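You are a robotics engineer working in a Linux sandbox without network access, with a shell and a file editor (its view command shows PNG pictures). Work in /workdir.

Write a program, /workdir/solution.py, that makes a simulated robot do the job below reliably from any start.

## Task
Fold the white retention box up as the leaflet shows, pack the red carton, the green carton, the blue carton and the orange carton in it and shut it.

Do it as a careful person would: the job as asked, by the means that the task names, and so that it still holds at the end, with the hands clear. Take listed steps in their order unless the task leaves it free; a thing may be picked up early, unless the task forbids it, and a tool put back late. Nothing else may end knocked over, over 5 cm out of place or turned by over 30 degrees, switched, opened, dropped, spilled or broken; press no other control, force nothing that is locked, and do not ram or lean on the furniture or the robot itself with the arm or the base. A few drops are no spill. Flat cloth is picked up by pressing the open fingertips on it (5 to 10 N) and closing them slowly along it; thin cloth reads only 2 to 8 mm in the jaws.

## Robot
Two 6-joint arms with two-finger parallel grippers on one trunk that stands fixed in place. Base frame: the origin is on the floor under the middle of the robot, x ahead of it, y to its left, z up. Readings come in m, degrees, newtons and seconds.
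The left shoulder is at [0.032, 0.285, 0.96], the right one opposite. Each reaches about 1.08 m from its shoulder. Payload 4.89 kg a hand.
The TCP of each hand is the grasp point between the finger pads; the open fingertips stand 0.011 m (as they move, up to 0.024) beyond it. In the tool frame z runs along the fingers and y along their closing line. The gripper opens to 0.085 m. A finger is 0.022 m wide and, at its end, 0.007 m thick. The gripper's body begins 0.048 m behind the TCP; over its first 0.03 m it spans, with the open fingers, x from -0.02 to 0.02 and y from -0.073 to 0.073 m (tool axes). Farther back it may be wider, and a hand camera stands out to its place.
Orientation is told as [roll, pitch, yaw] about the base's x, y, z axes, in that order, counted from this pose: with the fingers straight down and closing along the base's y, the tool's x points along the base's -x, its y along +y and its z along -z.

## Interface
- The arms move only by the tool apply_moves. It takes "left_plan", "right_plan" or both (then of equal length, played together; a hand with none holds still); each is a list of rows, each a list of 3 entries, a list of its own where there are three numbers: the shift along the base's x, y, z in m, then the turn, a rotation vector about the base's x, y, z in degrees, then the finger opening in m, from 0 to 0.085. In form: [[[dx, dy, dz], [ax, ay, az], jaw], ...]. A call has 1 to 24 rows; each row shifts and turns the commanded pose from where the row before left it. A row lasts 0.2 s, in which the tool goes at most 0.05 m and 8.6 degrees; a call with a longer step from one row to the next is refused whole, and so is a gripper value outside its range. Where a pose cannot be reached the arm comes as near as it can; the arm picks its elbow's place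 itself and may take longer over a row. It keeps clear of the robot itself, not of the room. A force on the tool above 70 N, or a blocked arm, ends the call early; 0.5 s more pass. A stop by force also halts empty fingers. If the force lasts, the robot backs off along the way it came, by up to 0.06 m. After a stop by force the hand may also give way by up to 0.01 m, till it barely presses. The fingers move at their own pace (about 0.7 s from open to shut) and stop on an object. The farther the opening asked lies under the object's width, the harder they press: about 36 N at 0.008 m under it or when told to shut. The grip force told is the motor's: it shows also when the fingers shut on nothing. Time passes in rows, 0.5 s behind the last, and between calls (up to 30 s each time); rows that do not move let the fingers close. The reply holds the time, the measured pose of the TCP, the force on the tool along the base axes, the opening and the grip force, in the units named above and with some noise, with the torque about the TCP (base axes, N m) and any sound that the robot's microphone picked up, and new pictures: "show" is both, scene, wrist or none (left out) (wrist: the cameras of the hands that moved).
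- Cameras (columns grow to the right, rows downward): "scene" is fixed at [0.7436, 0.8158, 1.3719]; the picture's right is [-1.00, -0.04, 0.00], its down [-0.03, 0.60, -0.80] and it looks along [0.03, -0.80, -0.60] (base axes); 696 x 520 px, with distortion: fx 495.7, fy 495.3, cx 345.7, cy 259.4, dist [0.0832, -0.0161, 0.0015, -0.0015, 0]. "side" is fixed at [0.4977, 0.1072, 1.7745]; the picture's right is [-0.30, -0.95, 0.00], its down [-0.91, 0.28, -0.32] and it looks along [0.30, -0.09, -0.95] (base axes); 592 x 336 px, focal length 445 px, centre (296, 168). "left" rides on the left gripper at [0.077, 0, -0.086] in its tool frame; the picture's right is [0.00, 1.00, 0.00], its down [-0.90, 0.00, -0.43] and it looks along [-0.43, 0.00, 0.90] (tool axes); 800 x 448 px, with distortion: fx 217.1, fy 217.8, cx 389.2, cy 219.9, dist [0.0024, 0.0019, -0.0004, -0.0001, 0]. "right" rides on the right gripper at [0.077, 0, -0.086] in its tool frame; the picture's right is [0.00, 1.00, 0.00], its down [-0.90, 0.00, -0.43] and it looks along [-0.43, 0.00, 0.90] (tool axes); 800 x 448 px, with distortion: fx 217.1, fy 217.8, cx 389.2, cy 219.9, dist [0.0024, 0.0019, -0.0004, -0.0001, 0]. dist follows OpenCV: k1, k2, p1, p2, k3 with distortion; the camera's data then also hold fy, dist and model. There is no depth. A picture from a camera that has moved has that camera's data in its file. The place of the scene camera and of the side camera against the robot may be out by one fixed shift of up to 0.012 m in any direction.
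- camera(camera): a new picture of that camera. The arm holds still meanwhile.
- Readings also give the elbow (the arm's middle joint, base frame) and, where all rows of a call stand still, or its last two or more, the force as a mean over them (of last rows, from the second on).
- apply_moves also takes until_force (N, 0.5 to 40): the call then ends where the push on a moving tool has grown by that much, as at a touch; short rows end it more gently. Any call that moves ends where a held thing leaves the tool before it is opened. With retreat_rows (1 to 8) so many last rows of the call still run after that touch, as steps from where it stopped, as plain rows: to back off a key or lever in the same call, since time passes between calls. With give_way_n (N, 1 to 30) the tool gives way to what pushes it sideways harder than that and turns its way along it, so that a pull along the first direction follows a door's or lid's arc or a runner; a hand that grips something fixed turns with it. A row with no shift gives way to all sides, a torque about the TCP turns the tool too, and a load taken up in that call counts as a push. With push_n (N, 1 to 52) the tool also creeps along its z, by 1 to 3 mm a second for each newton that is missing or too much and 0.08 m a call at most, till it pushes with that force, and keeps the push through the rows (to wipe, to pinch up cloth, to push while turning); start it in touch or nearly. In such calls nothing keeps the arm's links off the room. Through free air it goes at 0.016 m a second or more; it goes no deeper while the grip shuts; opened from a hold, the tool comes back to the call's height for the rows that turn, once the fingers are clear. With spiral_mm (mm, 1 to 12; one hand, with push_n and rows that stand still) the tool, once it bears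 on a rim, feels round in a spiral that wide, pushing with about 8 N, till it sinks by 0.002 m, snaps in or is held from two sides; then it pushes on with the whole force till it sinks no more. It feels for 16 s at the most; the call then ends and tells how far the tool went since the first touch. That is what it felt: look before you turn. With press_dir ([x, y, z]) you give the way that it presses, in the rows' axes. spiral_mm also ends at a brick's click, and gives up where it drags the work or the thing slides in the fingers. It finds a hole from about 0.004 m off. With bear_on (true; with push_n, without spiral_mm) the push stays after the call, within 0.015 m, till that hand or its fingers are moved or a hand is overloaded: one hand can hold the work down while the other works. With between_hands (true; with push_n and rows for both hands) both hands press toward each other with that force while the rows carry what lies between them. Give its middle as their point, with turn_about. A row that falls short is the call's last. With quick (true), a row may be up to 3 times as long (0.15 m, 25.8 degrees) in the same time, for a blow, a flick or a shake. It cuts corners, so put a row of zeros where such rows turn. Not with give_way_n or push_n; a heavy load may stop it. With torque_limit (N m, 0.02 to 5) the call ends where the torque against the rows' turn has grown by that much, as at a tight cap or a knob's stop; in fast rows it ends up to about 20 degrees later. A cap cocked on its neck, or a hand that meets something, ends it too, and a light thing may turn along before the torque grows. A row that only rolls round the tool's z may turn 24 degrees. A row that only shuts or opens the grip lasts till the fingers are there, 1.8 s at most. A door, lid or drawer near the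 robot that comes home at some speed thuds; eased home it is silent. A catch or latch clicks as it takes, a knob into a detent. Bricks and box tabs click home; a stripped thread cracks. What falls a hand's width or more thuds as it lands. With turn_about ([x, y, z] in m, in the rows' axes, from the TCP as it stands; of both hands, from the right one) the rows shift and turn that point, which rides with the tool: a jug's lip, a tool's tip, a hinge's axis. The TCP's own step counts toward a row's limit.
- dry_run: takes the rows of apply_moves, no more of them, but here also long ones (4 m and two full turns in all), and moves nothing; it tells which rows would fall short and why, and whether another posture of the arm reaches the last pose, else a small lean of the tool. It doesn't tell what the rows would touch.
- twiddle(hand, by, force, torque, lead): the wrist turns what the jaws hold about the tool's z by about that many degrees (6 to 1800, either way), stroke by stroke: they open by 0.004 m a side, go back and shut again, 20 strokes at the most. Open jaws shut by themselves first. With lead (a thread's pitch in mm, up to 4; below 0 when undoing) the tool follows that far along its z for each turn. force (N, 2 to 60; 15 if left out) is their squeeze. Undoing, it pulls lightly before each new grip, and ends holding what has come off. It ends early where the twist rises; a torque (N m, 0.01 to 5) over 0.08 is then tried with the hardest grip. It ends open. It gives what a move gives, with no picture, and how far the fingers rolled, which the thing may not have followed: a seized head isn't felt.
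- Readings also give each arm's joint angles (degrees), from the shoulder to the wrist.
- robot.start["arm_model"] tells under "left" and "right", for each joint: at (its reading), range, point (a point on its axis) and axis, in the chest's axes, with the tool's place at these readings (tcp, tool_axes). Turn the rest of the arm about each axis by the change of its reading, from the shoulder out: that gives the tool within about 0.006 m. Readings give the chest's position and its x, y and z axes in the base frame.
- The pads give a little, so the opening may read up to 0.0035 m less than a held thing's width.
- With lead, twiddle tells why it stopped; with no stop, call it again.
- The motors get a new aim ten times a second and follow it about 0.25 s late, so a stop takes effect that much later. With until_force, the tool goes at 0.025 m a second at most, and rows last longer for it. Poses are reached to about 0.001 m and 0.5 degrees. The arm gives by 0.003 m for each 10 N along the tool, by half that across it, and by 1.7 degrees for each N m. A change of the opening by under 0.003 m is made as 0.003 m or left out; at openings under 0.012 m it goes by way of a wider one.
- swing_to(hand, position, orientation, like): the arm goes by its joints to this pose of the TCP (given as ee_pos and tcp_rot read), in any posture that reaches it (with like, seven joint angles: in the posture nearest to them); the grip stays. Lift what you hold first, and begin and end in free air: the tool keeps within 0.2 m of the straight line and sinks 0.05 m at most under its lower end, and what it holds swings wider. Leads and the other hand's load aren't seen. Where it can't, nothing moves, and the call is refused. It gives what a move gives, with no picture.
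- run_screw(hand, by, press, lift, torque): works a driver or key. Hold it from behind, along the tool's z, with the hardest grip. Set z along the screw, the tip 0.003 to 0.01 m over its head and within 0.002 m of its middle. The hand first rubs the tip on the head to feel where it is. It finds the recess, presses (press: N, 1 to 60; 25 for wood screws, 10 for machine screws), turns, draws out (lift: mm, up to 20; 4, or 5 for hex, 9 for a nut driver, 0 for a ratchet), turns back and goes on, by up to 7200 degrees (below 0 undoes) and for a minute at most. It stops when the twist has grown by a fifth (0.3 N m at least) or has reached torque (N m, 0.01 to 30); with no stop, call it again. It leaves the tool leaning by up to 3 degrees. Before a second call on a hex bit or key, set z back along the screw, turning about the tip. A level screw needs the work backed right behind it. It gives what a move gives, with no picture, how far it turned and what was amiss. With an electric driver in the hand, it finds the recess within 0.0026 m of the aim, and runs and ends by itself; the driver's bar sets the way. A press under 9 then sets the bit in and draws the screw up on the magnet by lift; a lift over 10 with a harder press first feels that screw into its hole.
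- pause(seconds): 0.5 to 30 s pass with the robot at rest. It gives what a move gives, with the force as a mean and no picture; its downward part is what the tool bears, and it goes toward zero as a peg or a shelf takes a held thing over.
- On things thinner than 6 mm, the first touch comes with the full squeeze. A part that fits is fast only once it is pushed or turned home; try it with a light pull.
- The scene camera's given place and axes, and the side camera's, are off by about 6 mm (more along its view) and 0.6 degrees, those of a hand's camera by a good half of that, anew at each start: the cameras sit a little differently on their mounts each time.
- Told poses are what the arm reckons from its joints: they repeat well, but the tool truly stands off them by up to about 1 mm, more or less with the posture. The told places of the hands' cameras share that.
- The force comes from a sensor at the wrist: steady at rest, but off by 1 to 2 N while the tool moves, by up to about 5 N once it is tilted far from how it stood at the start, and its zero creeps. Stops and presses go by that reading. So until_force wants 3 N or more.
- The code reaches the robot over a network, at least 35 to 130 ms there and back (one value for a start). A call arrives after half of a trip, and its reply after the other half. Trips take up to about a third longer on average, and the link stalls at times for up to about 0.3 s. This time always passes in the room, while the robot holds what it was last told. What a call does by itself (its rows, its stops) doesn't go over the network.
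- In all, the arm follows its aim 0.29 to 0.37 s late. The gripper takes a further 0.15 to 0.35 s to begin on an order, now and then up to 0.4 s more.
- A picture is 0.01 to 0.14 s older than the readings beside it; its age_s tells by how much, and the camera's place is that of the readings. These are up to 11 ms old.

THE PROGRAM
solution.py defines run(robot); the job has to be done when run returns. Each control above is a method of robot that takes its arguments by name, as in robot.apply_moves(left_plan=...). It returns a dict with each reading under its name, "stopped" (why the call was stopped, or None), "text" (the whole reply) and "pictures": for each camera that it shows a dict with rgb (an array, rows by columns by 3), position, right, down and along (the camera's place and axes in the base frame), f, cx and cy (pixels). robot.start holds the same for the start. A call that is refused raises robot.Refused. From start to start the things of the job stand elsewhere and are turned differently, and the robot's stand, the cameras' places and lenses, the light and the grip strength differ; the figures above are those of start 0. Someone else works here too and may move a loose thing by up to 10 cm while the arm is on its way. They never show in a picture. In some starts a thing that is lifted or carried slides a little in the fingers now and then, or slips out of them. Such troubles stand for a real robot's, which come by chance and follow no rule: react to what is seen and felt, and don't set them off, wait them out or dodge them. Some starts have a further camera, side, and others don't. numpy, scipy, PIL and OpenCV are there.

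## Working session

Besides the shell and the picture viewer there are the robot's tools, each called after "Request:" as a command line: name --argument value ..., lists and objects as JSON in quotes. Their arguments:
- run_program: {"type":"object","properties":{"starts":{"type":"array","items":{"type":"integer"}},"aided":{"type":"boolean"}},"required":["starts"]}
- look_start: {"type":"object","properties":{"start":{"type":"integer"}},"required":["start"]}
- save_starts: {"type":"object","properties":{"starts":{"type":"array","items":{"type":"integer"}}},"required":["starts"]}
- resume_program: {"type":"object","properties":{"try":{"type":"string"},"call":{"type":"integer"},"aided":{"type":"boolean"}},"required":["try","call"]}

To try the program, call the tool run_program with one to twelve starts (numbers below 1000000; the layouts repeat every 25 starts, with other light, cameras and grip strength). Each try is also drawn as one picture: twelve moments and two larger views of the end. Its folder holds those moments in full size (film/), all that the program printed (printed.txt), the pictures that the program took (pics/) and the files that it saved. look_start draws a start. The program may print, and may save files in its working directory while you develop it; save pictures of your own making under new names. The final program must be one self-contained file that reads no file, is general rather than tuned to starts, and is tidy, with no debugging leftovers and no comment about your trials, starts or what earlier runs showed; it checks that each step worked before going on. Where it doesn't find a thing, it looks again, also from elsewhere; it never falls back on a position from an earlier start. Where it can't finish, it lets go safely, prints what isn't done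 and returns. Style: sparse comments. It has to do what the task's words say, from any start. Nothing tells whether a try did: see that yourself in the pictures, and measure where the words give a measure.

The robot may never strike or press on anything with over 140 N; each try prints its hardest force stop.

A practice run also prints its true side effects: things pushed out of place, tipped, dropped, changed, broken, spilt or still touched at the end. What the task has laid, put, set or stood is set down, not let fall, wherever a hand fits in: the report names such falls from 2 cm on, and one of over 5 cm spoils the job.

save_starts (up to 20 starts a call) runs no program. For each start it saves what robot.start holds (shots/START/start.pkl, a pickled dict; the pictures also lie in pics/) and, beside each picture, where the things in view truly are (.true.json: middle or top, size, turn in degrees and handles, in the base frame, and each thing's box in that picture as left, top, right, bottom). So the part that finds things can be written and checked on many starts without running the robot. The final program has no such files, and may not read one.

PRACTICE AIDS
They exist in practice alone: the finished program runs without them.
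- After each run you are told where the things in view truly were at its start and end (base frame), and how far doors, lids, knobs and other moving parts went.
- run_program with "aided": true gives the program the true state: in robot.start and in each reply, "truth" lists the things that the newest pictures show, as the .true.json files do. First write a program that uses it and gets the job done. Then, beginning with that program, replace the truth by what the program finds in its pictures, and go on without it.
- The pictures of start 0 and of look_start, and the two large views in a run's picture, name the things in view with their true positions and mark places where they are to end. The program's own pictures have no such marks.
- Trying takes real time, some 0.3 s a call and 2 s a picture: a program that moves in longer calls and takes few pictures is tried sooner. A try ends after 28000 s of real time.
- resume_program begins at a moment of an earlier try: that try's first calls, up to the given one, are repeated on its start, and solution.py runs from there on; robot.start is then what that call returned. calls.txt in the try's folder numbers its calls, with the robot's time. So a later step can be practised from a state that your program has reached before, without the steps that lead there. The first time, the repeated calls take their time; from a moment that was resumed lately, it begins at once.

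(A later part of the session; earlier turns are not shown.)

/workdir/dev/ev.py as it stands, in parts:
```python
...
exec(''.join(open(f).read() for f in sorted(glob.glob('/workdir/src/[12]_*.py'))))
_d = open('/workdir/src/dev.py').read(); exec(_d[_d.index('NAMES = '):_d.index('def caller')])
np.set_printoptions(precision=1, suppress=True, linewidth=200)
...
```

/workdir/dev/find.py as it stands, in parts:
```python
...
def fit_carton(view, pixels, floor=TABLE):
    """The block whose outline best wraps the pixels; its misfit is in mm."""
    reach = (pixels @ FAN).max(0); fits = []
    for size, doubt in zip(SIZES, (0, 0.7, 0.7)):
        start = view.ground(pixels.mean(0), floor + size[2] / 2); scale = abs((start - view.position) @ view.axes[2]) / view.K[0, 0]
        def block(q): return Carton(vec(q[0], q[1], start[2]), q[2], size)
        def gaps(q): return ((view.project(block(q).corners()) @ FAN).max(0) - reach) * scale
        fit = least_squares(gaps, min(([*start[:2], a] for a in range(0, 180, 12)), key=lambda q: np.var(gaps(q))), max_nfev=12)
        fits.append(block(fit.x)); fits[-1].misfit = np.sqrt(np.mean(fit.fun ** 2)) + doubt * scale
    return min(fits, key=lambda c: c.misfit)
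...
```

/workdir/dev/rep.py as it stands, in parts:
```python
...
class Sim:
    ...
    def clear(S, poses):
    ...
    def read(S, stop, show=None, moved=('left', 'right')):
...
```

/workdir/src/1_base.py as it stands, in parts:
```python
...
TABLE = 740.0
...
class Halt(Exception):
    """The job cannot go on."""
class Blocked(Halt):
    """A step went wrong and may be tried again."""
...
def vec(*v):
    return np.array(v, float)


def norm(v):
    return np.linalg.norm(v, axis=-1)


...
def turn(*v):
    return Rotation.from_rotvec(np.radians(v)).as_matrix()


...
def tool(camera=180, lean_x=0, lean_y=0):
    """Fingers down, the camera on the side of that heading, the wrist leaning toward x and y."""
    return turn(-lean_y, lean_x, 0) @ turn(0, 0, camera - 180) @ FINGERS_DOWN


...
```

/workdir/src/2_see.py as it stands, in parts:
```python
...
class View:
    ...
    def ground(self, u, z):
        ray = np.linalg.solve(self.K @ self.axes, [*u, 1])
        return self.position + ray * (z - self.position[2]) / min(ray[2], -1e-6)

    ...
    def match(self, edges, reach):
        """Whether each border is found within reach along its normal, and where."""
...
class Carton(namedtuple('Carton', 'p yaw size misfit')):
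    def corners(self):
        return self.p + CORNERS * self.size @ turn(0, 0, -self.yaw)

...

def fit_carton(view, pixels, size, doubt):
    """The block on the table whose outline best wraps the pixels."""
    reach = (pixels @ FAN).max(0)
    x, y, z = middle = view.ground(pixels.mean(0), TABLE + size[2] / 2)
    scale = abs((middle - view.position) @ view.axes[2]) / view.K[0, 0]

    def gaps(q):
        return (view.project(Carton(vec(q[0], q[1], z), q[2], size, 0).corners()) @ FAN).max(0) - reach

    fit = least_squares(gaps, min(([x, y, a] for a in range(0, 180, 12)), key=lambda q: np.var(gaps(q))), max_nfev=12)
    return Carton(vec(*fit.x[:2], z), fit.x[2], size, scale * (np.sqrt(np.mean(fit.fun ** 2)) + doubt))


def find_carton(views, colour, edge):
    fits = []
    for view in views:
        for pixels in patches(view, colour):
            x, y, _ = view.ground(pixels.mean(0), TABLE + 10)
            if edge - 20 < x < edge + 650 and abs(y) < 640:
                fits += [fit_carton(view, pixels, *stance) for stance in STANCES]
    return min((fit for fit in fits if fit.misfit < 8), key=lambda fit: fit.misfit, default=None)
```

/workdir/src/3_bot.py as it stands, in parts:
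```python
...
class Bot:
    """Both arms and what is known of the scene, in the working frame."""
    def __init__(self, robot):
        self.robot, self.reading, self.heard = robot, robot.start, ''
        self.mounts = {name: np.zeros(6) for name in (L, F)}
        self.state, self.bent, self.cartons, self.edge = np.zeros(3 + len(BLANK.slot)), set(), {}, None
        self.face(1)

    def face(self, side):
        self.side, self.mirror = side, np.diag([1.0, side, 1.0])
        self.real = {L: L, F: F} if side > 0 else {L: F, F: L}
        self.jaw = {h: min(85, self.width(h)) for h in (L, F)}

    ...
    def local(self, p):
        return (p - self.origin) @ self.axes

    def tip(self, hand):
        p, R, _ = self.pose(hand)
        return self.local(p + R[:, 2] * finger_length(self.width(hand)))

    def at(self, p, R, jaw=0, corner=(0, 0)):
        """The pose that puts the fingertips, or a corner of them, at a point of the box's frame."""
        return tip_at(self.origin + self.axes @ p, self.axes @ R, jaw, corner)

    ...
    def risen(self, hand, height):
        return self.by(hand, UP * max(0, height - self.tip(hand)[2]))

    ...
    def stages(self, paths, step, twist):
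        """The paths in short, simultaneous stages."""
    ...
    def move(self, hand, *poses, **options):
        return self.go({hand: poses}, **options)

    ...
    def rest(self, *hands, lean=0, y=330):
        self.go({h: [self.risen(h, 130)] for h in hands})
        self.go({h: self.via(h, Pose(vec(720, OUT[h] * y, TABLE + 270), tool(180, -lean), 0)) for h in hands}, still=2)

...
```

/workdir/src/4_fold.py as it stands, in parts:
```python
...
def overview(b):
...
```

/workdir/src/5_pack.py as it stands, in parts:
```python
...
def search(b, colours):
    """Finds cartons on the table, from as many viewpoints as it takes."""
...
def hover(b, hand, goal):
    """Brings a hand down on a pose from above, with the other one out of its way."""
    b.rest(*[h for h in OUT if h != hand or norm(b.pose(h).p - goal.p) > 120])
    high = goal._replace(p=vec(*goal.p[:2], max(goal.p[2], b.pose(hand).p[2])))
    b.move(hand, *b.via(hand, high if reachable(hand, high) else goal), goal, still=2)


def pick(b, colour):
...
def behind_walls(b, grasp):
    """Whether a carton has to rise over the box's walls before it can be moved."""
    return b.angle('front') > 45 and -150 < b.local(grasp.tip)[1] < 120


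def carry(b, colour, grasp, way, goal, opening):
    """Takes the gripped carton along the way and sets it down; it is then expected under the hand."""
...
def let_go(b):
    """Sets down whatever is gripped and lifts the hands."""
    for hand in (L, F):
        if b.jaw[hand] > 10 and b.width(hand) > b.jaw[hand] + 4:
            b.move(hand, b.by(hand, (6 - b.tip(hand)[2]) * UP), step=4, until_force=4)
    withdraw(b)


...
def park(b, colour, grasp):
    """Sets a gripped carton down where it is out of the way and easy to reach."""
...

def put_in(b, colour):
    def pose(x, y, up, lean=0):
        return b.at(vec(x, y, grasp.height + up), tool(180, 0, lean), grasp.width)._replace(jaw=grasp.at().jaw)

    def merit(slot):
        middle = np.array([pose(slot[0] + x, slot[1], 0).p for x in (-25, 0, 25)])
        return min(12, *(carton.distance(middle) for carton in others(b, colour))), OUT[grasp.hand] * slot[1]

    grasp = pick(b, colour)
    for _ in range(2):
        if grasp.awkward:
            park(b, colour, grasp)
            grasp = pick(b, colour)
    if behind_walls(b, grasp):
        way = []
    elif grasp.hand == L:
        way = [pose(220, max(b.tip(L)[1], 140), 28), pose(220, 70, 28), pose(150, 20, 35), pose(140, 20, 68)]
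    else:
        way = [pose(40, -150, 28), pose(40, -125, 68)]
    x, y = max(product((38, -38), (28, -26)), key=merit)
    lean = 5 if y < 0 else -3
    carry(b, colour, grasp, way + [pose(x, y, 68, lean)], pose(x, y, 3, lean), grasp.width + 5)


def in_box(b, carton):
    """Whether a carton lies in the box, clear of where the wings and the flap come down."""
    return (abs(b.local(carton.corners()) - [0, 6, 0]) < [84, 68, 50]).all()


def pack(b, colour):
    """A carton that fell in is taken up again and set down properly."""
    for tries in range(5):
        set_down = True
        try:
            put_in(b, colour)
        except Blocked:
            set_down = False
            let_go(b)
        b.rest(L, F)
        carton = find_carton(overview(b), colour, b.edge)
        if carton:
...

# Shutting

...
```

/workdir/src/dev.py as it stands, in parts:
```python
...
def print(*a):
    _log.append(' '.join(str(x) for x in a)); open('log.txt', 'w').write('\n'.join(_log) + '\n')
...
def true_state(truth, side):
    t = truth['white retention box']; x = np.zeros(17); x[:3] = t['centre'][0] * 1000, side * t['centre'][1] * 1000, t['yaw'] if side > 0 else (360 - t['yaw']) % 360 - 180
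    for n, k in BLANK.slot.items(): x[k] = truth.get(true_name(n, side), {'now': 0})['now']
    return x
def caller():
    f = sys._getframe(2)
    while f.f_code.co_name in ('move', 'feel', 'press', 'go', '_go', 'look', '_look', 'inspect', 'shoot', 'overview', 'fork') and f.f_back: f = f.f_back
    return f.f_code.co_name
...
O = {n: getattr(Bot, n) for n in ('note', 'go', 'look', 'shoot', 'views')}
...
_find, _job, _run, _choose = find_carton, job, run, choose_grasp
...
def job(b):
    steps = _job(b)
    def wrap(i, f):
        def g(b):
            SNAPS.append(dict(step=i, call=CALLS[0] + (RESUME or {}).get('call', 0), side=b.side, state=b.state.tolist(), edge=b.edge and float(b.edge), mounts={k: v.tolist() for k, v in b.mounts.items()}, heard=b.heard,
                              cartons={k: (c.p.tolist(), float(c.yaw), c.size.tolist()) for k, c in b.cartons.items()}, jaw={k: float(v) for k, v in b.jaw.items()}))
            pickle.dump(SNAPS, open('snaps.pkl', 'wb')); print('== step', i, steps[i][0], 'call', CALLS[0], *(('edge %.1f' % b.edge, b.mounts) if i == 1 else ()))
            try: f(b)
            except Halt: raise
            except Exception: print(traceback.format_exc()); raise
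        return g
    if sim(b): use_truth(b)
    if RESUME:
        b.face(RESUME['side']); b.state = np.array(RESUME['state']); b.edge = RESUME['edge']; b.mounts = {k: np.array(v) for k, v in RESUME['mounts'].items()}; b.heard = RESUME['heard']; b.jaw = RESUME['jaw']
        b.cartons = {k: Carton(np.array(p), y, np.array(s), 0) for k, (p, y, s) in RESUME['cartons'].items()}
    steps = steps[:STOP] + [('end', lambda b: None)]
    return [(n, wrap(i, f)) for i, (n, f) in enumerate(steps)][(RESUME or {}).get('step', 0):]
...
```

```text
truly, at the end (base frame, m): white retention box middle [0.68, 0.021, 0.741], turned -180.0 degrees; red carton middle [0.717, 0.048, 0.753], turned -180.0 degrees; white retention box inside top [0.68, 0.02, 0.743], turned -180.0 degrees; green carton middle [0.641, 0.048, 0.753], turned 0.0 degrees; blue carton middle [0.718, -0.007, 0.753], turned -180.0 degrees; orange carton middle [0.641, -0.006, 0.753], turned 180.0 degrees; white retention box wall top middle [0.68, 0.095, 0.794], turned to 94.6 degrees (shut 90.0, open 0.0); white retention box front wall middle [0.68, 0.098, 0.768], turned to 89.5 degrees (shut 90.0, open 0.0); white retention box left front ear middle [0.742, 0.095, 0.768], turned to 89.6 degrees (shut 90.0, open 0.0); white retention box lid flap middle [0.68, 0.086, 0.773], turned to 87.4 degrees (shut 90.0, open 0.0); white retention box inner wall middle [0.68, 0.091, 0.768], turned to 84.6 degrees (shut 90.0, open 0.0); white retention box right front ear middle [0.618, 0.095, 0.767], turned to 89.6 degrees (shut 90.0, open 0.0); white retention box back wall middle [0.68, -0.056, 0.768], turned to 87.6 degrees (shut 90.0, open 0.0); white retention box left back ear middle [0.742, -0.052, 0.768], turned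 to 89.5 degrees (shut 90.0, open 0.0); white retention box right back ear middle [0.618, -0.052, 0.767], turned to 89.5 degrees (shut 90.0, open 0.0); white retention box lid middle [0.68, 0.014, 0.795], turned to 92.2 degrees (shut 90.0, open 0.0)
truly, parts that move: white retention box right front ear turns from 90 (shut) to 0 (open) degrees: -0 at the start, -71.1 to 144.2 on the way, 89.6 at the end; white retention box inner wall turns from 90 (shut) to 0 (open) degrees: -0 at the start, -0 to 108.8 on the way, 84.6 at the end; white retention box wall top turns from 90 (shut) to 0 (open) degrees: -0 at the start, -0 to 99 on the way, 94.6 at the end; white retention box right lid wing turns from 90 (shut) to 0 (open) degrees: 0 at the start, 0 to 164.6 on the way, 94.4 at the end; white retention box front wall turns from 90 (shut) to 0 (open) degrees: -0 at the start, -0.3 to 90.5 on the way, 89.5 at the end; white retention box right side turns from 90 (shut) to 0 (open) degrees: 0 at the start, -1.4 to 158.7 on the way, 91.2 at the end; white retention box right back ear turns from 90 (shut) to 0 (open) degrees: 0 at the start, -71 to 152.8 on the way, 89.5 at the end; white retention box lid flap turns from 90 (shut) to 0 (open) degrees: 0 at the start, 0 to 110.9 on the way, 87.4 at the end

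start 243: the program ran to its end; ended at 1213 s after 723 calls; force stops 0; side effects: ret blue was dropped, not set down; blue carton was let fall 6 cm into its place; picture: runs/066_start243/film.png
truly, at the start (base frame, m): white retention box middle [0.815, -0.072, 0.741], turned 30.0 degrees; red carton middle [0.798, 0.304, 0.75], turned -117.0 degrees; white retention box inside top [0.814, -0.071, 0.743], turned 30.0 degrees; green carton middle [0.897, 0.225, 0.75], turned -25.0 degrees; blue carton middle [0.76, -0.31, 0.75], turned -16.0 degrees; orange carton middle [0.902, -0.359, 0.75], turned -137.0 degrees; white retention box left front ear middle [0.764, -0.22, 0.741], turned to -0.0 degrees (shut 90.0, open 0.0); white retention box left side middle [0.713, -0.131, 0.741], turned to 0.0 degrees (shut 90.0, open 0.0); white retention box lid flap middle [0.668, 0.183, 0.741], turned to 0.0 degrees (shut 90.0, open 0.0); white retention box left lid wing middle [0.62, 0.051, 0.741], turned to 0.0 degrees (shut 90.0, open 0.0); white retention box lid middle [0.715, 0.102, 0.741], turned to -0.0 degrees (shut 90.0, open 0.0); white retention box front wall middle [0.867, -0.162, 0.741], turned to -0.0 degrees (shut 90.0, open 0.0); white retention box left back ear middle [0.662, -0.043, 0.741], turned to 0.0 degrees (shut 90.0, open 0.0); white retention box wall top middle [0.882, -0.188, 0.741], turned to -0.0 degrees (shut 90.0, open 0.0); white retention box inner wall middle [0.896, -0.213, 0.741], turned to -0.0 degrees (shut 90.0, open 0.0); white retention box right lid wing middle [0.806, 0.158, 0.741], turned to 0.0 degrees (shut 90.0, open 0.0)
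truly, at the end (base frame, m): white retention box middle [0.731, -0.025, 0.741], turned -1.0 degrees; red carton middle [0.767, -0.052, 0.753], turned 179.0 degrees; white retention box inside top [0.731, -0.023, 0.743], turned -1.0 degrees; green carton middle [0.694, -0.05, 0.753], turned -1.0 degrees; blue carton middle [0.769, 0.002, 0.753], turned -1.0 degrees; orange carton middle [0.693, 0.005, 0.761], turned 179.0 degrees; white retention box wall top middle [0.73, -0.098, 0.794], turned to 94.5 degrees (shut 90.0, open 0.0); white retention box front wall middle [0.73, -0.102, 0.768], turned to 89.5 degrees (shut 90.0, open 0.0); white retention box lid flap middle [0.73, -0.09, 0.773], turned to 87.6 degrees (shut 90.0, open 0.0); white retention box inner wall middle [0.73, -0.095, 0.768], turned to 84.7 degrees (shut 90.0, open 0.0); white retention box left front ear middle [0.667, -0.097, 0.768], turned to 89.6 degrees (shut 90.0, open 0.0); white retention box right front ear middle [0.791, -0.099, 0.767], turned to 89.6 degrees (shut 90.0, open 0.0); white retention box back wall middle [0.732, 0.053, 0.768], turned to 87.6 degrees (shut 90.0, open 0.0); white retention box left back ear middle [0.67, 0.05, 0.768], turned to 89.5 degrees (shut 90.0, open 0.0); white retention box lid middle [0.731, -0.018, 0.795], turned to 92.1 degrees (shut 90.0, open 0.0); white retention box right back ear middle [0.794, 0.048, 0.767], turned to 89.5 degrees (shut 90.0, open 0.0)
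truly, parts that move: white retention box left front ear turns from 90 (shut) to 0 (open) degrees: -0 at the start, -62.7 to 151.2 on the way, 89.6 at the end; white retention box left side turns from 90 (shut) to 0 (open) degrees: 0 at the start, -1.5 to 156.2 on the way, 89.8 at the end; white retention box lid flap turns from 90 (shut) to 0 (open) degrees: 0 at the start, -8.9 to 113.9 on the way, 87.6 at the end; white retention box left lid wing turns from 90 (shut) to 0 (open) degrees: 0 at the start, 0 to 165.8 on the way, 95.3 at the end; white retention box lid turns from 90 (shut) to 0 (open) degrees: -0 at the start, -3.1 to 92.1 on the way, 92.1 at the end; white retention box front wall turns from 90 (shut) to 0 (open) degrees: -0 at the start, -0.1 to 90.5 on the way, 89.5 at the end; white retention box left back ear turns from 90 (shut) to 0 (open) degrees: 0 at the start, -62.7 to 158.5 on the way, 89.5 at the end; white retention box wall top turns from 90 (shut) to 0 (open) degrees: -0 at the start, -0 to 98.5 on the way, 94.5 at the end

start 245: the program ran to its end; ended at 1195 s after 698 calls; force stops 0; side effects: ret red was dropped, not set down; ret green was dropped, not set down; red carton was let fall 6 cm into its place; green carton was let fall 6 cm into its place; picture: runs/066_start245/film.png
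truly, at the start (base frame, m): white retention box middle [0.829, -0.016, 0.741], turned 174.0 degrees; red carton middle [0.919, 0.239, 0.75], turned -1.0 degrees; white retention box inside top [0.829, -0.018, 0.743], turned 174.0 degrees; green carton middle [0.819, 0.257, 0.75], turned 126.0 degrees; blue carton middle [0.933, -0.418, 0.75], turned -15.0 degrees; orange carton middle [1.027, -0.302, 0.75], turned 112.0 degrees; white retention box right lid wing middle [0.701, -0.208, 0.741], turned to 0.0 degrees (shut 90.0, open 0.0); white retention box right back ear middle [0.701, -0.105, 0.741], turned to 0.0 degrees (shut 90.0, open 0.0); white retention box lid flap middle [0.798, -0.309, 0.741], turned to 0.0 degrees (shut 90.0, open 0.0); white retention box lid middle [0.808, -0.216, 0.741], turned to 0.0 degrees (shut 90.0, open 0.0)
truly, at the end (base frame, m): white retention box middle [0.68, 0.022, 0.741], turned -180.0 degrees; red carton middle [0.719, 0.049, 0.753], turned 0.0 degrees; white retention box inside top [0.68, 0.021, 0.743], turned -180.0 degrees; green carton middle [0.646, 0.054, 0.753], turned -178.0 degrees; blue carton middle [0.711, -0.005, 0.753], turned 1.0 degrees; orange carton middle [0.643, -0.006, 0.753], turned 0.0 degrees; white retention box wall top middle [0.68, 0.096, 0.794], turned to 94.2 degrees (shut 90.0, open 0.0); white retention box front wall middle [0.68, 0.099, 0.768], turned to 89.5 degrees (shut 90.0, open 0.0); white retention box left front ear middle [0.741, 0.096, 0.768], turned to 89.6 degrees (shut 90.0, open 0.0); white retention box lid flap middle [0.68, 0.087, 0.773], turned to 87.6 degrees (shut 90.0, open 0.0); white retention box inner wall middle [0.68, 0.092, 0.768], turned to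 85.0 degrees (shut 90.0, open 0.0); white retention box right front ear middle [0.618, 0.095, 0.767], turned to 89.6 degrees (shut 90.0, open 0.0); white retention box back wall middle [0.681, -0.055, 0.768], turned to 87.6 degrees (shut 90.0, open 0.0); white retention box left back ear middle [0.743, -0.051, 0.767], turned to 89.5 degrees (shut 90.0, open 0.0); white retention box right back ear middle [0.619, -0.052, 0.767], turned to 89.5 degrees (shut 90.0, open 0.0); white retention box lid middle [0.68, 0.015, 0.795], turned to 92.1 degrees (shut 90.0, open 0.0)
truly, parts that move: white retention box right lid wing turns from 90 (shut) to 0 (open) degrees: 0 at the start, 0 to 164.3 on the way, 94.3 at the end; white retention box right back ear turns from 90 (shut) to 0 (open) degrees: 0 at the start, -70.7 to 153.1 on the way, 89.5 at the end; white retention box lid flap turns from 90 (shut) to 0 (open) degrees: 0 at the start, 0 to 112.7 on the way, 87.6 at the end; white retention box lid turns from 90 (shut) to 0 (open) degrees: 0 at the start, -1.9 to 92.1 on the way, 92.1 at the end; white retention box left lid wing turns from 90 (shut) to 0 (open) degrees: 0 at the start, 0 to 163.3 on the way, 93.6 at the end; white retention box inner wall turns from 90 (shut) to 0 (open) degrees: -0 at the start, -0 to 108.8 on the way, 85 at the end; white retention box right front ear turns from 90 (shut) to 0 (open) degrees: -0 at the start, -70.8 to 145.8 on the way, 89.6 at the end; white retention box back wall turns from 90 (shut) to 0 (open) degrees: -0 at the start, -1.1 to 90.5 on the way, 87.6 at the end

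start 227: the program ran to its end; ended at 1177 s after 729 calls; force stops 0; side effects: orange carton was let fall 3 cm into its place; picture: runs/066_start227/film.png
truly, at the start (base frame, m): white retention box middle [0.802, 0.011, 0.741], turned 155.0 degrees; red carton middle [0.787, 0.286, 0.75], turned -64.0 degrees; white retention box inside top [0.802, 0.01, 0.743], turned 155.0 degrees; green carton middle [0.97, 0.219, 0.75], turned 123.0 degrees; blue carton middle [0.756, -0.394, 0.75], turned -132.0 degrees; orange carton middle [0.901, -0.422, 0.75], turned -64.0 degrees; white retention box right front ear middle [0.738, 0.154, 0.741], turned to -0.0 degrees (shut 90.0, open 0.0); white retention box lid flap middle [0.679, -0.257, 0.741], turned to 0.0 degrees (shut 90.0, open 0.0); white retention box lid middle [0.718, -0.172, 0.741], turned to 0.0 degrees (shut 90.0, open 0.0); white retention box right side middle [0.695, 0.061, 0.741], turned to 0.0 degrees (shut 90.0, open 0.0); white retention box right lid wing middle [0.619, -0.13, 0.741], turned to 0.0 degrees (shut 90.0, open 0.0); white retention box left lid wing middle [0.814, -0.219, 0.741], turned to 0.0 degrees (shut 90.0, open 0.0); white retention box inner wall middle [0.87, 0.159, 0.741], turned to -0.0 degrees (shut 90.0, open 0.0); white retention box wall top middle [0.858, 0.132, 0.741], turned to -0.0 degrees (shut 90.0, open 0.0); white retention box front wall middle [0.845, 0.105, 0.741], turned to -0.0 degrees (shut 90.0, open 0.0); white retention box back wall middle [0.759, -0.083, 0.741], turned to -0.0 degrees (shut 90.0, open 0.0)
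truly, at the end (base frame, m): white retention box middle [0.73, 0.024, 0.741], turned -178.0 degrees; red carton middle [0.767, 0.05, 0.753], turned 3.0 degrees; white retention box inside top [0.73, 0.022, 0.743], turned -178.0 degrees; green carton middle [0.691, 0.05, 0.76], turned -178.0 degrees; blue carton middle [0.769, -0.003, 0.753], turned -178.0 degrees; orange carton middle [0.774, 0.001, 0.774], turned 3.0 degrees; white retention box wall top middle [0.728, 0.097, 0.794], turned to 94.5 degrees (shut 90.0, open 0.0); white retention box front wall middle [0.728, 0.101, 0.768], turned to 89.5 degrees (shut 90.0, open 0.0); white retention box lid flap middle [0.728, 0.089, 0.773], turned to 87.6 degrees (shut 90.0, open 0.0); white retention box inner wall middle [0.728, 0.093, 0.768], turned to 84.7 degrees (shut 90.0, open 0.0); white retention box right front ear middle [0.666, 0.095, 0.768], turned to 89.6 degrees (shut 90.0, open 0.0); white retention box left front ear middle [0.79, 0.099, 0.768], turned to 89.6 degrees (shut 90.0, open 0.0); white retention box back wall middle [0.733, -0.054, 0.768], turned to 87.6 degrees (shut 90.0, open 0.0); white retention box right back ear middle [0.671, -0.052, 0.768], turned to 89.5 degrees (shut 90.0, open 0.0); white retention box left back ear middle [0.794, -0.048, 0.768], turned to 89.5 degrees (shut 90.0, open 0.0); white retention box lid middle [0.73, 0.017, 0.795], turned to 92.1 degrees (shut 90.0, open 0.0)
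truly, parts that move: white retention box right front ear turns from 90 (shut) to 0 (open) degrees: -0 at the start, -70.4 to 144 on the way, 89.6 at the end; white retention box lid flap turns from 90 (shut) to 0 (open) degrees: 0 at the start, -2.3 to 113.8 on the way, 87.6 at the end; white retention box lid turns from 90 (shut) to 0 (open) degrees: 0 at the start, -2 to 92.1 on the way, 92.1 at the end; white retention box right side turns from 90 (shut) to 0 (open) degrees: 0 at the start, 0 to 158.5 on the way, 90.7 at the end; white retention box right lid wing turns from 90 (shut) to 0 (open) degrees: 0 at the start, -0.3 to 165 on the way, 94.6 at the end; white retention box left lid wing turns from 90 (shut) to 0 (open) degrees: 0 at the start, 0 to 163.3 on the way, 93.5 at the end; white retention box inner wall turns from 90 (shut) to 0 (open) degrees: -0 at the start, -0 to 108.8 on the way, 84.7 at the end; white retention box wall top turns from 90 (shut) to 0 (open) degrees: -0 at the start, -0 to 99 on the way, 94.5 at the end

start 229: the program ran to its end; ended at 1285 s after 760 calls; force stops 0; side effects: orange carton was let fall 4 cm into its place; picture: runs/066_start229/film.png
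truly, at the start (base frame, m): white retention box middle [0.729, 0.03, 0.741], turned -172.0 degrees; red carton middle [0.975, 0.24, 0.75], turned 160.0 degrees; white retention box inside top [0.73, 0.028, 0.743], turned -172.0 degrees; green carton middle [0.748, 0.317, 0.75], turned -100.0 degrees; blue carton middle [0.694, -0.369, 0.75], turned 105.0 degrees; orange carton middle [0.86, -0.318, 0.75], turned -110.0 degrees; white retention box right lid wing middle [0.651, -0.187, 0.741], turned to 0.0 degrees (shut 90.0, open 0.0); white retention box lid middle [0.757, -0.169, 0.741], turned to 0.0 degrees (shut 90.0, open 0.0); white retention box lid flap middle [0.769, -0.262, 0.741], turned to 0.0 degrees (shut 90.0, open 0.0); white retention box right back ear middle [0.626, -0.088, 0.741], turned to 0.0 degrees (shut 90.0, open 0.0); white retention box back wall middle [0.743, -0.072, 0.741], turned to -0.0 degrees (shut 90.0, open 0.0); white retention box left lid wing middle [0.863, -0.158, 0.741], turned to 0.0 degrees (shut 90.0, open 0.0); white retention box right front ear middle [0.599, 0.116, 0.741], turned to -0.0 degrees (shut 90.0, open 0.0); white retention box inner wall middle [0.707, 0.191, 0.741], turned to -0.0 degrees (shut 90.0, open 0.0); white retention box wall top middle [0.711, 0.162, 0.741], turned to -0.0 degrees (shut 90.0, open 0.0); white retention box front wall middle [0.715, 0.132, 0.741], turned to -0.0 degrees (shut 90.0, open 0.0)
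truly, at the end (base frame, m): white retention box middle [0.626, 0.02, 0.741], turned -180.0 degrees; red carton middle [0.666, 0.046, 0.761], turned -178.0 degrees; white retention box inside top [0.626, 0.019, 0.743], turned -180.0 degrees; green carton middle [0.586, 0.046, 0.753], turned -180.0 degrees; blue carton middle [0.663, -0.008, 0.753], turned 180.0 degrees; orange carton middle [0.681, 0.001, 0.774], turned -180.0 degrees; white retention box lid flap middle [0.627, -0.207, 0.885], turned to 57.8 degrees (shut 90.0, open 0.0); white retention box left lid wing middle [0.712, -0.143, 0.837], turned to 95.0 degrees (shut 90.0, open 0.0); white retention box lid middle [0.627, -0.154, 0.819], turned to 0.0 degrees (shut 90.0, open 0.0); white retention box right lid wing middle [0.541, -0.144, 0.837], turned to 93.9 degrees (shut 90.0, open 0.0); white retention box wall top middle [0.625, 0.094, 0.794], turned to 94.5 degrees (shut 90.0, open 0.0); white retention box left front ear middle [0.688, 0.094, 0.768], turned to 89.6 degrees (shut 90.0, open 0.0); white retention box front wall middle [0.625, 0.097, 0.768], turned to 89.5 degrees (shut 90.0, open 0.0); white retention box inner wall middle [0.625, 0.09, 0.768], turned to 84.7 degrees (shut 90.0, open 0.0); white retention box left back ear middle [0.688, -0.054, 0.768], turned to 86.4 degrees (shut 90.0, open 0.0); white retention box back wall middle [0.626, -0.077, 0.758], turned to 38.5 degrees (shut 90.0, open 0.0)
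truly, parts that move: white retention box right lid wing turns from 90 (shut) to 0 (open) degrees: 0 at the start, 0 to 163.3 on the way, 93.9 at the end; white retention box lid turns from 90 (shut) to 0 (open) degrees: 0 at the start, -1.6 to 2.8 on the way, 0 at the end; white retention box lid flap turns from 90 (shut) to 0 (open) degrees: 0 at the start, 0 to 105.2 on the way, 57.8 at the end; white retention box right back ear turns from 90 (shut) to 0 (open) degrees: 0 at the start, -71.3 to 152.3 on the way, 88.2 at the end; white retention box back wall turns from 90 (shut) to 0 (open) degrees: -0 at the start, -1.1 to 88.9 on the way, 38.5 at the end; white retention box left lid wing turns from 90 (shut) to 0 (open) degrees: 0 at the start, 0 to 165 on the way, 95 at the end; white retention box right front ear turns from 90 (shut) to 0 (open) degrees: -0 at the start, -71.4 to 145.6 on the way, 89.6 at the end; white retention box inner wall turns from 90 (shut) to 0 (open) degrees: -0 at the start, -0 to 109.3 on the way, 84.7 at the end
```

```bash
cd /workdir; ./summ 066 | cut -c1-150; cat > dropsum <<'E'
#!/usr/bin/env python
import sys, glob, re
for d in sorted(glob.glob('/workdir/runs/%s_*' % sys.argv[1])):
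    t = open(d + '/log.txt').read(); parts = re.split(r'== step (\d+) ', t); print(d[-8:])
    for n, p in zip(parts[1::2], parts[2::2]):
        if 'DROP' not in p and '!!' not in p: continue
        out = []
        for l in p.split('\n'):
            l = re.sub(r'\s+', ' ', l).replace('[ ', '[').replace(' ]', ']')
            if 'LANDED' in l:
                m = re.search(r"LANDED (\w)\w+ (\[.*?\]).*'yaw': ([-\d.]+), 'tilt': ([-\d.]+)", l); out.append('%s %s yaw %s tilt %s |' % m.groups() if m else l)
            elif l.startswith(' grasp'): g = l.split(); last = 'g%s/%s' % (g[3], g[5].split('.')[0])
            elif l.startswith(' . pick') and out and float(re.search(r'tip \[(.*?)\]', l).group(1).split()[2]) < 70: out.append(last + '@%.0f' % float(re.search(r'tip \[(.*?)\]', l).group(1).split()[2])); last = ''
            elif re.match(r'L\d+ pack', l): out.append('|')
            elif 'carton' in l and 'None' in l and out: out.append('none')
        print('  ', n, ' '.join(out)[:230])
E
chmod +x dropsum; ./dropsum 066
```

```text
066_start227 last 16 2:3 5:2 clicks 2 minsup 0.75 maxerr 1.8 
066_start229 last 13 0:2 2:3 9:2 clicks 2 minsup 0.78 maxerr 1.1 Stopped: the orange carton did not get into the box 
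066_start230 last 13 2:3 5:2 9:2 13:0!! clicks 2 minsup 0.79 maxerr 1.8 Stopped: the orange carton did not get into the box 
066_start232 last 12 0:2 2:2 5:2 clicks 2 minsup 0.75 maxerr 1.4 Stopped: the blue carton did not get into the box 
066_start235 last 16 0:2! 2:2 5:2 clicks 2 minsup 0.74 maxerr 1.3 
066_start237 last 13 2:2 9:2 clicks 2 minsup 0.79 maxerr 1.1 Stopped: the orange carton did not get into the box 
066_start239 last 16 2:2 5:2 clicks 2 minsup 0.77 maxerr 0.9 
066_start240 last 16 2:3 9:2 13:0!! clicks 2 minsup 0.77 maxerr 1.3 
066_start243 last 16 0:3 2:2 5:2 11:0! clicks 2 minsup 0.77 maxerr 2.0 
066_start245 last 16 2:3 6:2 clicks 2 minsup 0.81 maxerr 1.4 
start227
   10 T [38.6 -108.7 10.] yaw 1.0 tilt 0 | | |
   11 T [-22.8 -40.5 32.] yaw 172.0 tilt 90 | | |
   12 T [126.6 17.2 10.] yaw -178.0 tilt 0 | | none none none none |
   13 T [42.8 23.5 34.] yaw 2.0 tilt 0 | | | |
start229
   10 T [39.7 -103.8 18.] yaw -180.0 tilt 90 | | |
   11 T [25.4 -105. 10.] yaw 180.0 tilt 0 | | |
   12 T [129.7 20.4 10.] yaw -177.0 tilt 0 | | |
   13 T [55.8 19.1 34.] yaw -180.0 tilt 0 | | | | | |
start230
   10 T [39. -114.7 10.] yaw -174.0 tilt 0 | | |
   11 F [35.7 -383.1 39.] yaw -147.0 tilt 1 | | |
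   12 T [163.6 15. 10.] yaw 14.0 tilt 180 | | |
   13 T [76.6 22.4 56.] yaw 0.0 tilt 52 | | none none none none none none | none none none none none none | none none none none none none none | none none none none |
start232
   10 T [42.5 -29.2 13.] yaw 3.0 tilt 180 | | | |
   11 T [-18.9 -42.2 32.] yaw -10.0 tilt 90 | | |
   12 T [55.7 17.4 13.] yaw -180.0 tilt 0 | | | | | |
start235
   0 
   10 T [40.7 -42.1 21.] yaw -174.0 tilt 90 | | | |
   11 T [27.6 -108.6 10.] yaw 0.0 tilt 0 | | |
   12 T [136.2 20.6 10.] yaw 177.0 tilt 0 | | none |
   13 T [-13.9 26.6 27.] yaw -1.0 tilt 26 | | |
start237
   10 T [36.5 29.7 13.] yaw -1.0 tilt 0 | | |
   11 F [114.1 21.8 79.] yaw -1.0 tilt 1 | | |
   12 T [41.5 -47.5 24.] yaw -180.0 tilt 129 | | | |
   13 T [39.1 -56.8 55.] yaw 1.0 tilt 53 | | none none none none none none none none none none none none | none none none none none none none none none none none | none none none none none none none none none none none none none none no
start239
   10 T [39.5 -39.5 13.] yaw -1.0 tilt 0 | | | |
   11 T [11. -104.9 18.] yaw 0.0 tilt 90 | | |
   12 T [119.8 491.5 10.] yaw -38.0 tilt 0 | | |
   13 T [14. 26.1 34.] yaw -180.0 tilt 0 | | | |
start240
   10 T [38.1 -98. 10.] yaw 178.0 tilt 0 | | |
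   11 T [14.6 -97.5 10.] yaw 0.0 tilt 0 | | |
   12 T [23.6 19.7 13.] yaw 176.0 tilt 180 | | |
   13 T [219.2 392.3 10.] yaw 179.0 tilt 0 | | | | |
start243
   10 T [32.2 29.5 13.] yaw -176.0 tilt 0 | | |
   11 T [218. 111.3 10.] yaw -1.0 tilt 0 | | | |
   12 T [36. 32.4 13.] yaw 0.0 tilt 0 | | |
   13 T [5.4 -52.8 40.] yaw 179.0 tilt 73 | | | |
start245
   10 T [35. -21.6 13.] yaw -1.0 tilt 0 | | |
   11 T [-33.9 -31.3 13.] yaw -178.0 tilt 0 | | | |
   12 T [127.5 21.8 10.] yaw 1.0 tilt 0 | | |
   13 T [175.1 21.2 10.] yaw 0.0 tilt 180 | | |
```

```bash
cd /workdir; f(){ sed -n "/== step $2 /,/== step $3 /p" runs/066_start$1/log.txt | sed -n '/DROP/,$p' | sed "s/  */ /g; s/\[ /[/g; s/np.float64//; s/array//; s/'size.*'yaw/yaw/" | grep -v 'rest\|hover' | cut -c1-130; }; f 245 10 11; f 243 12 13; f 240 12 13; grep -h -A2 'left the tool' runs/066_*/log.txt | grep -A1 'slipped' | grep tip | sed 's/  */ /g'
```

```text
 DROP red right [38. -24. 98.4]
 . _go3 360 r tip [38.5 -25.5 74.4] F [0. -0.8 -0.4] w 25.6
 LANDED True [35. -21.6 13. ] {yaw': -1.0, 'tilt': 0, 'foot_top_z': [0.743, 0.764]}
L37 pack t=707 [632.2 -19. -0.6] sup 0.84 cpu 0 err [0.2 -1. 0.4]
 carton red (([670. , -39.7]), 1, 21, (0.6)) [3. 1.3]
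 grasp red right 0 47.0 0.7
 . _go3 374 l tip [83.5 350. 245.9] F [-1.6 -1.1 -1.2] w 0.0
 . _go3 375 r tip [37.5 -19.5 99.9] F [-0.3 -0.4 -0.1] w 85.1
 carton red (([670. , -41.7]), 1, 21, (0.5)) [3. -0.7]
 grasp red right 0 47.0 -1.3
 . _go3 378 r tip [37.9 -22.6 88.6] F [-0. 0.1 -0.1] w 47.2
 . _go3 379 r tip [38. -22.5 11.5] F [-0.1 -0.9 0.7] w 47.2
 grasp red right 0 47.0 -1.3
 . _go3 382 l tip [83.7 350. 244.7] F [-1.3 -0.8 -1.1] w 0.0
 . _go3 383 r tip [37.9 -22. 99.3] F [0.1 -1.1 -0.2] w 85.1
 carton red (([670. , -41.7]), 1, 21, (0.5)) [3. -0.7]
 grasp red right 0 47.0 -1.2
 . _go3 386 r tip [38. -22. 88.5] F [-0.5 -1.4 -0.6] w 47.2
 . _go3 387 r tip [38.2 -22.2 11.7] F [-0.1 -0.9 0.8] w 47.2
 grasp red right 64 67.0 -2.7
 . _go3 390 l tip [83.7 349.9 244.8] F [-1.3 -0.5 -0.9] w 0.0
 . _go3 391 r tip [70.3 -9.6 92.9] F [-0.1 -0.4 -1. ] w 85.1
 carton red (([668.7, -41.3]), 1, 21, (0.5)) [1.7 -0.3]
 grasp red right 64 67.0 -2.8
 . _go3 394 r tip [67.1 -9.8 87.1] F [0.4 -0.4 0.1] w 67.2
 . _go3 395 r tip [36.9 -21.4 15.5] F [0. 0. 2.3] w 67.5
 . _go3 396 r tip [32.8 -22.9 7. ] F [0.5 -0.3 -0.9] w 34.7
 . _go3 398 r tip [31.1 -381.3 76.5] F [-0.1 -0.6 -0.6] w 34.7
 . _go3 400 r tip [30.9 -381.5 5.4] F [-0.3 -1. -0.7] w 34.7
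 . _go3 401 r tip [33.3 -380.9 12.3] F [0.3 -1.2 -1. ] w 67.5
 . _go3 402 r tip [33.6 -381. 102.3] F [0.9 -0.7 -0.9] w 67.5
 carton red (([665.2, -398.9]), 22, 21, (0.8)) [0.2 -0.9]
 grasp red right 0 56.0 8.0
 . _go3 406 l tip [83.4 350. 246. ] F [-1.1 -1.1 -0.5] w 0.0
 . _go3 407 r tip [37. -379.3 99.6] F [0.4 -0.9 -0.3] w 85.1
 carton red (([665.6, -398.5]), 22, 21, (0.9)) [0.6 -0.5]
 grasp red right 0 56.0 8.0
 . _go3 410 r tip [36.9 -379.3 90.5] F [0. -0.8 -0.4] w 56.3
 . _go3 411 r tip [37.7 -379.5 10.3] F [0.5 -1. -0.3] w 56.3
 . _go3 412 r tip [37.5 -378.4 7.2] F [0.1 -1.5 -0.4] w 34.4
 . _go3 414 r tip [37.7 -26.5 75.1] F [0.3 -1.7 -0.9] w 34.4
 . _go3 416 r tip [38.7 -25.6 11.5] F [0.2 -1. 0.7] w 34.4
 . _go3 417 r tip [38.7 -25.5 12.4] F [-0.1 -1. 0.1] w 41.3
 . _go3 418 r tip [38.2 -25.4 103.5] F [0. -0.6 -0.9] w 41.3
L43 pack t=783 [632.2 -18. -0.5] sup 0.83 cpu 0 err [0.2 0. 0.5]
 carton red (([670.6, -47. ]), -1, 21, (0.8)) [0.6 -3. ]
== step 11 pack the green carton call 425
 DROP blue right [38. 26.8 98.5]
 . _go3 515 r tip [37.9 27.9 74.1] F [0. -0.4 0.2] w 26.4
 LANDED True [36. 32.4 13. ] {yaw': 0.0, 'tilt': 0, 'foot_top_z': [0.743, 0.764]}
L53 pack t=922 [684.4 -19.1 -0.9] sup 0.80 cpu 0 err [0.4 -1.1 0.1]
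 carton blue (([724.1, 15.3]), 0, 21, (0.9)) [3.1 2.3]
 grasp blue right 24 47.0 0.4
 . _go3 530 r tip [4.2 34.2 92.7] F [0.9 0.3 -1.4] w 84.8
 carton blue (([726.4, 12.1]), -1, 21, (0.5)) [5.4 -0.9]
 grasp blue right 24 47.0 1.2
 . _go3 533 r tip [10.8 32.1 83.1] F [-0.5 0.5 -0.7] w 46.8
 . _go3 534 r tip [43.8 30.9 9.4] F [-0.1 1. -0.7] w 46.8
 . _go3 535 r tip [43.8 31.9 9.6] F [-0.1 1. 0. ] w 35.2
 . _go3 537 r tip [36.1 -381.2 75.7] F [-0.6 1. -1.7] w 35.2
 . _go3 539 r tip [35.4 -380.7 6.5] F [0.1 0.8 0.8] w 35.2
 . _go3 540 r tip [34.7 -380.7 8. ] F [0.3 0.8 -0.8] w 47.2
 . _go3 541 r tip [34. -379.9 98.1] F [-0.6 1.1 -1.1] w 47.2
 carton blue (([707.1, -400.8]), -1, 21, (0.5)) [1.1 -0.8]
 grasp blue right 0 56.0 8.0
 . _go3 545 l tip [30. 349.7 244.6] F [-0.5 0.1 -0.3] w 0.0
 . _go3 546 r tip [28.9 -381.8 99.7] F [0.3 0.5 -0.4] w 85.2
 carton blue (([706.6, -401. ]), -1, 21, (0.5)) [0.6 -1. ]
 grasp blue right 0 56.0 8.0
 . _go3 549 r tip [28.3 -381. 90.5] F [-0.2 0.3 -0.6] w 56.4
 . _go3 550 r tip [28. -381.2 10.3] F [1.1 0.5 -0.2] w 56.4
 . _go3 551 r tip [28.2 -381.1 6.8] F [1. 0.2 1. ] w 35.2
 . _go3 553 r tip [37.9 28.9 75. ] F [1. 0.3 0.4] w 35.2
 . _go3 555 r tip [38.1 27.6 10.6] F [0.6 0.7 0.6] w 35.2
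 . _go3 556 r tip [38. 27.9 12.4] F [0.2 0.3 -0.3] w 41.2
 . _go3 557 r tip [37.7 27.7 102.1] F [0.6 0.3 -1.2] w 41.2
L57 pack t=978 [684.4 -19.1 -0.9] sup 0.81 cpu 0 err [0.4 -1.1 0.1]
 carton blue (([724.8, 9.9]), 0, 21, (0.9)) [2.8 1.9]
== step 13 pack the orange carton call 564
 DROP blue left [63.5 25.1 98.5]
 . _go3 485 l tip [38.6 28.2 74.7] F [-0.3 0.5 0. ] w 26.5
 LANDED True [23.6 19.7 13. ] {yaw': 176.0, 'tilt': 180, 'foot_top_z': [0.743, 0.764]}
L50 pack t=918 [625.6 -19.1 0.4] sup 0.81 cpu 0 err [0.6 0.9 0.4]
 carton blue (([650. , -0.8]), 4, 21, (0.8)) [1. -1.8]
 grasp blue right 0 56.0 0.0
 . _go3 500 r tip [25. 17.8 99. ] F [0.1 0.5 0.8] w 84.8
 carton blue (([651.5, 1.6]), 4, 21, (0.5)) [2.5 0.6]
 grasp blue right 0 56.0 0.0
 . _go3 503 r tip [26.5 20.6 89.6] F [-0.2 0.3 0. ] w 56.0
 . _go3 504 r tip [26.6 20.7 24. ] F [0.6 0.8 1.9] w 56.0
 grasp blue right 40 76.0 0.0
 . _go3 507 l tip [96.2 348.5 244.7] F [0.1 0.4 -0.3] w 0.0
 . _go3 508 r tip [26.2 20.5 99.3] F [-0.4 0.4 0.6] w 84.8
 carton blue (([651.2, 2.4]), 4, 21, (0.6)) [2.2 1.4]
 grasp blue right 40 76.0 0.0
 . _go3 511 r tip [25.8 21.7 96.2] F [-0.5 0.5 0.2] w 76.0
 . _go3 512 r tip [26.2 21.5 24.1] F [0.6 -0.1 1.6] w 76.0
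 grasp blue right 30 77.0 1.1
 . _go3 515 l tip [96.8 348.3 245.5] F [0. 1. 0.] w 0.0
 . _go3 516 r tip [25.8 21.2 93.9] F [0.1 0.2 0.4] w 84.8
 carton blue (([649.8, 2.5]), 4, 21, (0.7)) [0.8 1.5]
 grasp blue right 30 77.0 2.6
 . _go3 519 r tip [24.8 21.2 90.6] F [-0.3 -0.2 0. ] w 76.7
 . _go3 520 r tip [24.3 21.3 10.9] F [-0.3 -0.1 0.4] w 76.7
 . _go3 521 r tip [24.4 21.5 7.9] F [-0.3 -0.3 2.8] w 64.5
 . _go3 523 r tip [32.8 -382.2 74.5] F [-0.1 0.6 -0.4] w 64.5
 . _go3 525 r tip [32.2 -381.3 4.8] F [-0.3 0. 1.2] w 64.5
 . _go3 526 r tip [32.3 -381.3 8.9] F [-0.3 0.1 0.8] w 77.5
 . _go3 527 r tip [32.4 -381.3 99.5] F [0.1 0.2 0.5] w 77.5
 carton blue (([660.6, -401.6]), 4, 21, (0.5)) [0.6 -0.6]
 grasp blue right 0 56.0 8.0
 . _go3 531 l tip [96.8 348.3 245.5] F [0.3 0.8 -0.3] w 0.0
 . _go3 532 r tip [32.3 -382.3 99.5] F [-0.2 0.8 0.4] w 85.3
 carton blue (([660.7, -400.6]), 4, 21, (0.6)) [0.7 0.4]
 grasp blue right 0 56.0 8.0
 . _go3 535 r tip [32.2 -381.2 90.5] F [-0.4 0.4 0.5] w 56.5
 . _go3 536 r tip [33.2 -381.2 10.9] F [0. 0.4 0.9] w 56.5
 . _go3 537 r tip [32.2 -382. 6.6] F [0.4 0.3 0.1] w 35.2
 . _go3 539 r tip [38. 28.5 74.8] F [0.4 -0.1 0. ] w 35.2
 . _go3 541 r tip [38.3 27.8 10.7] F [-0.2 0.4 1.5] w 35.2
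 . _go3 542 r tip [38.1 27.9 12.5] F [-0.3 0.7 0. ] w 41.3
 . _go3 543 r tip [38.4 27.8 102.2] F [-0.1 0.9 0.1] w 41.3
L56 pack t=1003 [625.6 -18.8 0.4] sup 0.81 cpu 0 err [0.6 1.2 0.4]
 carton blue (([666.1, 12.1]), 1, 21, (1.0)) [2.1 4.1]
== step 13 pack the orange carton call 550
 . _go3 44 r tip [-311. -392.4 33.7] F [ 0.4 -0.1 0.8] w 26.3
 . _go3 584 l tip [220.8 237.9 33.9] F [0. 0.3 0. ] w 26.0
 . _go3 604 l tip [208.3 61.8 36.2] F [0.3 1. 0.5] w 26.0
```

```bash
cd /workdir; cp -r src tmp/src_066; python - <<'E'
def sub(f, a, b):
    s = open(f).read(); assert s.count(a) == 1, (f, a, s.count(a)); open(f, 'w').write(s.replace(a, b))
f = 'src/2_see.py'
sub(f, "def fit_carton(view, pixels, size, doubt):\n    \"\"\"The block on the table whose outline best wraps the pixels.\"\"\"", "def fit_carton(view, pixels, floor, size, doubt):\n    \"\"\"The block standing at that height whose outline best wraps the pixels.\"\"\"")
sub(f, "view.ground(pixels.mean(0), TABLE + size[2] / 2)", "view.ground(pixels.mean(0), floor + size[2] / 2)")
sub(f, "def find_carton(views, colour, edge):", "def find_carton(views, colour, edge, floor=TABLE):")
sub(f, "fit_carton(view, pixels, *stance)", "fit_carton(view, pixels, floor, *stance)")
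sub('src/3_bot.py', "        self.face(1)\n", "        self.free_slots = list(SLOTS)\n        self.face(1)\n")
sub('src/1_base.py', "UP = np", "# Filled in this order, no carton is carried over another.\nSLOTS = [(-38, 28), (38, 28), (-38, -26), (38, -26)]\nUP = np")
f = 'src/5_pack.py'; s = open(f).read()
a = s.index("def put_in(b, colour):"); z = s.index("# Shutting")
s = s[:a] + '''def put_in(b, colour):
    def pose(x, y, up, lean=0):
        return b.at(vec(x, y, grasp.height + up), tool(180, 0, lean), grasp.width)._replace(jaw=grasp.at().jaw)

    grasp = pick(b, colour)
    for _ in range(2):
        if grasp.awkward or behind_walls(b, grasp):
            park(b, colour, grasp)
            grasp = pick(b, colour)
    x, y = b.free_slots[0]
    if grasp.hand == L:
        way = [pose(220, max(b.tip(L)[1], 140), 28), pose(220, y + 45, 28), pose(150, y, 35), pose(140, y, 68)]
    else:
        way = [pose(40, -150, 28), pose(40, -125, 68)]
    lean = 5 if y < 0 else -3
    carry(b, colour, grasp, way + [pose(x, y, 68, lean)], pose(x, y, 3, lean), grasp.width + 5)


def nearest_slot(b, carton):
    return min(b.free_slots, key=lambda slot: norm(b.local(carton.p)[:2] - slot))


def shove(b, colour):
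    """Slides a carton that slipped into the box to its place, with the fingertips pressed on its top."""
    carton = b.cartons[colour]
    start, R = b.local(carton.p)[:2], tool(90 + (carton.yaw - b.state[2] + 90) % 180)
    x, y = start + np.clip(nearest_slot(b, carton) - start, [-35, -80], 80)
    hover(b, F, b.at(vec(*start, 85), R))
    if not b.move(F, b.at(vec(*start, 14), R), step=4, until_force=3):
        b.move(F, b.at(vec(x, y, b.tip(F)[2]), tool()), step=4, twist=3, still=1, push_n=4, press_dir=[0, 0, -1])
    b.move(F, b.risen(F, 90))


def within(b, carton, middle, span):
    return (abs(b.local(carton.corners()) - [*middle, 0]) < [*span, 50]).all()


def pack(b, colour):
    for tries in range(7):
        try:
            inside = (abs(b.local(b.cartons[colour].p)[:2]) < [88, 72]).all()
            (shove if inside else put_in)(b, colour)
        except Blocked:
            let_go(b)
        b.rest(L, F)
        carton = find_carton(overview(b), colour, b.edge, TABLE + 3)
        if carton:
            b.cartons[colour] = carton
        else:
            search(b, [colour])
        carton = b.cartons[colour]
        slot = nearest_slot(b, carton)
        # Out of its slot, it must at least be clear of where the wings and the flap come down.
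        if within(b, carton, slot, (41, 26)) or tries > 3 and within(b, carton, (0, 6), (84, 68)):
            return b.free_slots.remove(slot)
    raise Halt(f'the {colour} carton did not get into the box')


''' + s[z:]
open(f, 'w').write(s)
f = 'src/dev.py'
sub(f, "def find_carton(views, colour, edge):\n    c = _find(views, colour, edge)", "def find_carton(views, colour, edge, *a):\n    c = _find(views, colour, edge, *a)")
sub(f, "'_go', 'look'", "'_go', '_go3', 'look'")
sub(f, "heard=b.heard,", "heard=b.heard, free=list(b.free_slots),")
sub(f, "b.jaw = RESUME['jaw']", "b.jaw = RESUME['jaw']; b.free_slots = RESUME.get('free', b.free_slots)")
E
cat > src/x8.py <<'E'
# drops at chosen places
DROPS = {}; CUR = [None]; _go2 = Bot.go; _put = put_in; _shove = shove
WHERE = dict(red=(5, -10), green=(45, -52), blue=(52, -30), orange=(72, -26))
def put_in(b, colour):
    CUR[0] = colour; return _put(b, colour)
def tell(b, tag, hand):
    FRESH.clear(); O['shoot'](b, 'scene', hand); t = TRUTH[CUR[0] + ' carton']; x = true_state(TRUTH, b.side)
    print('  ' + tag, CUR[0] + ' carton' in FRESH, (b.mirror @ t['centre'] * 1000 - [x[0], x[1], TABLE]) @ turn(0, 0, x[2]), 'yaw', t['yaw'], 'tilt', t['tilt'], 'box', x[:3])
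def shove(b, colour):
    _shove(b, colour); tell(b, 'SHOVED', F)
def _go3(b, paths, **kw):
    if kw.get('holding') and kw.get('step') == 30 and CUR[0] and CUR[0] not in DROPS:
        hand = list(paths)[0]; st = [s[hand] for s in b.stages(paths, 30, 8.4)]
        if (abs(b.local(st[-1].p)[:2]) < 80).all():
            DROPS[CUR[0]] = 1; jaw = st[0].jaw; p = b.local(st[-1].p); p[:2] = WHERE[CUR[0]]
            last = st[-1]._replace(p=b.origin + b.axes @ p)
            _go2(b, {hand: [*paths[hand][:-1], last]}, step=31, still=2); _go2(b, {hand: [last._replace(jaw=jaw + 25)]}, still=4); _go2(b, {hand: [last]}, still=2)
            print('  DROP'); tell(b, 'LANDED', hand)
            raise Blocked('a carton slipped out of the fingers')
    return _go2(b, paths, **kw)
Bot.go = _go3
E
src/build dev exp=x8 resume=066_start245:10; python -c "import solution"
```

```text
/workdir/runs/066_start245 call 349
```

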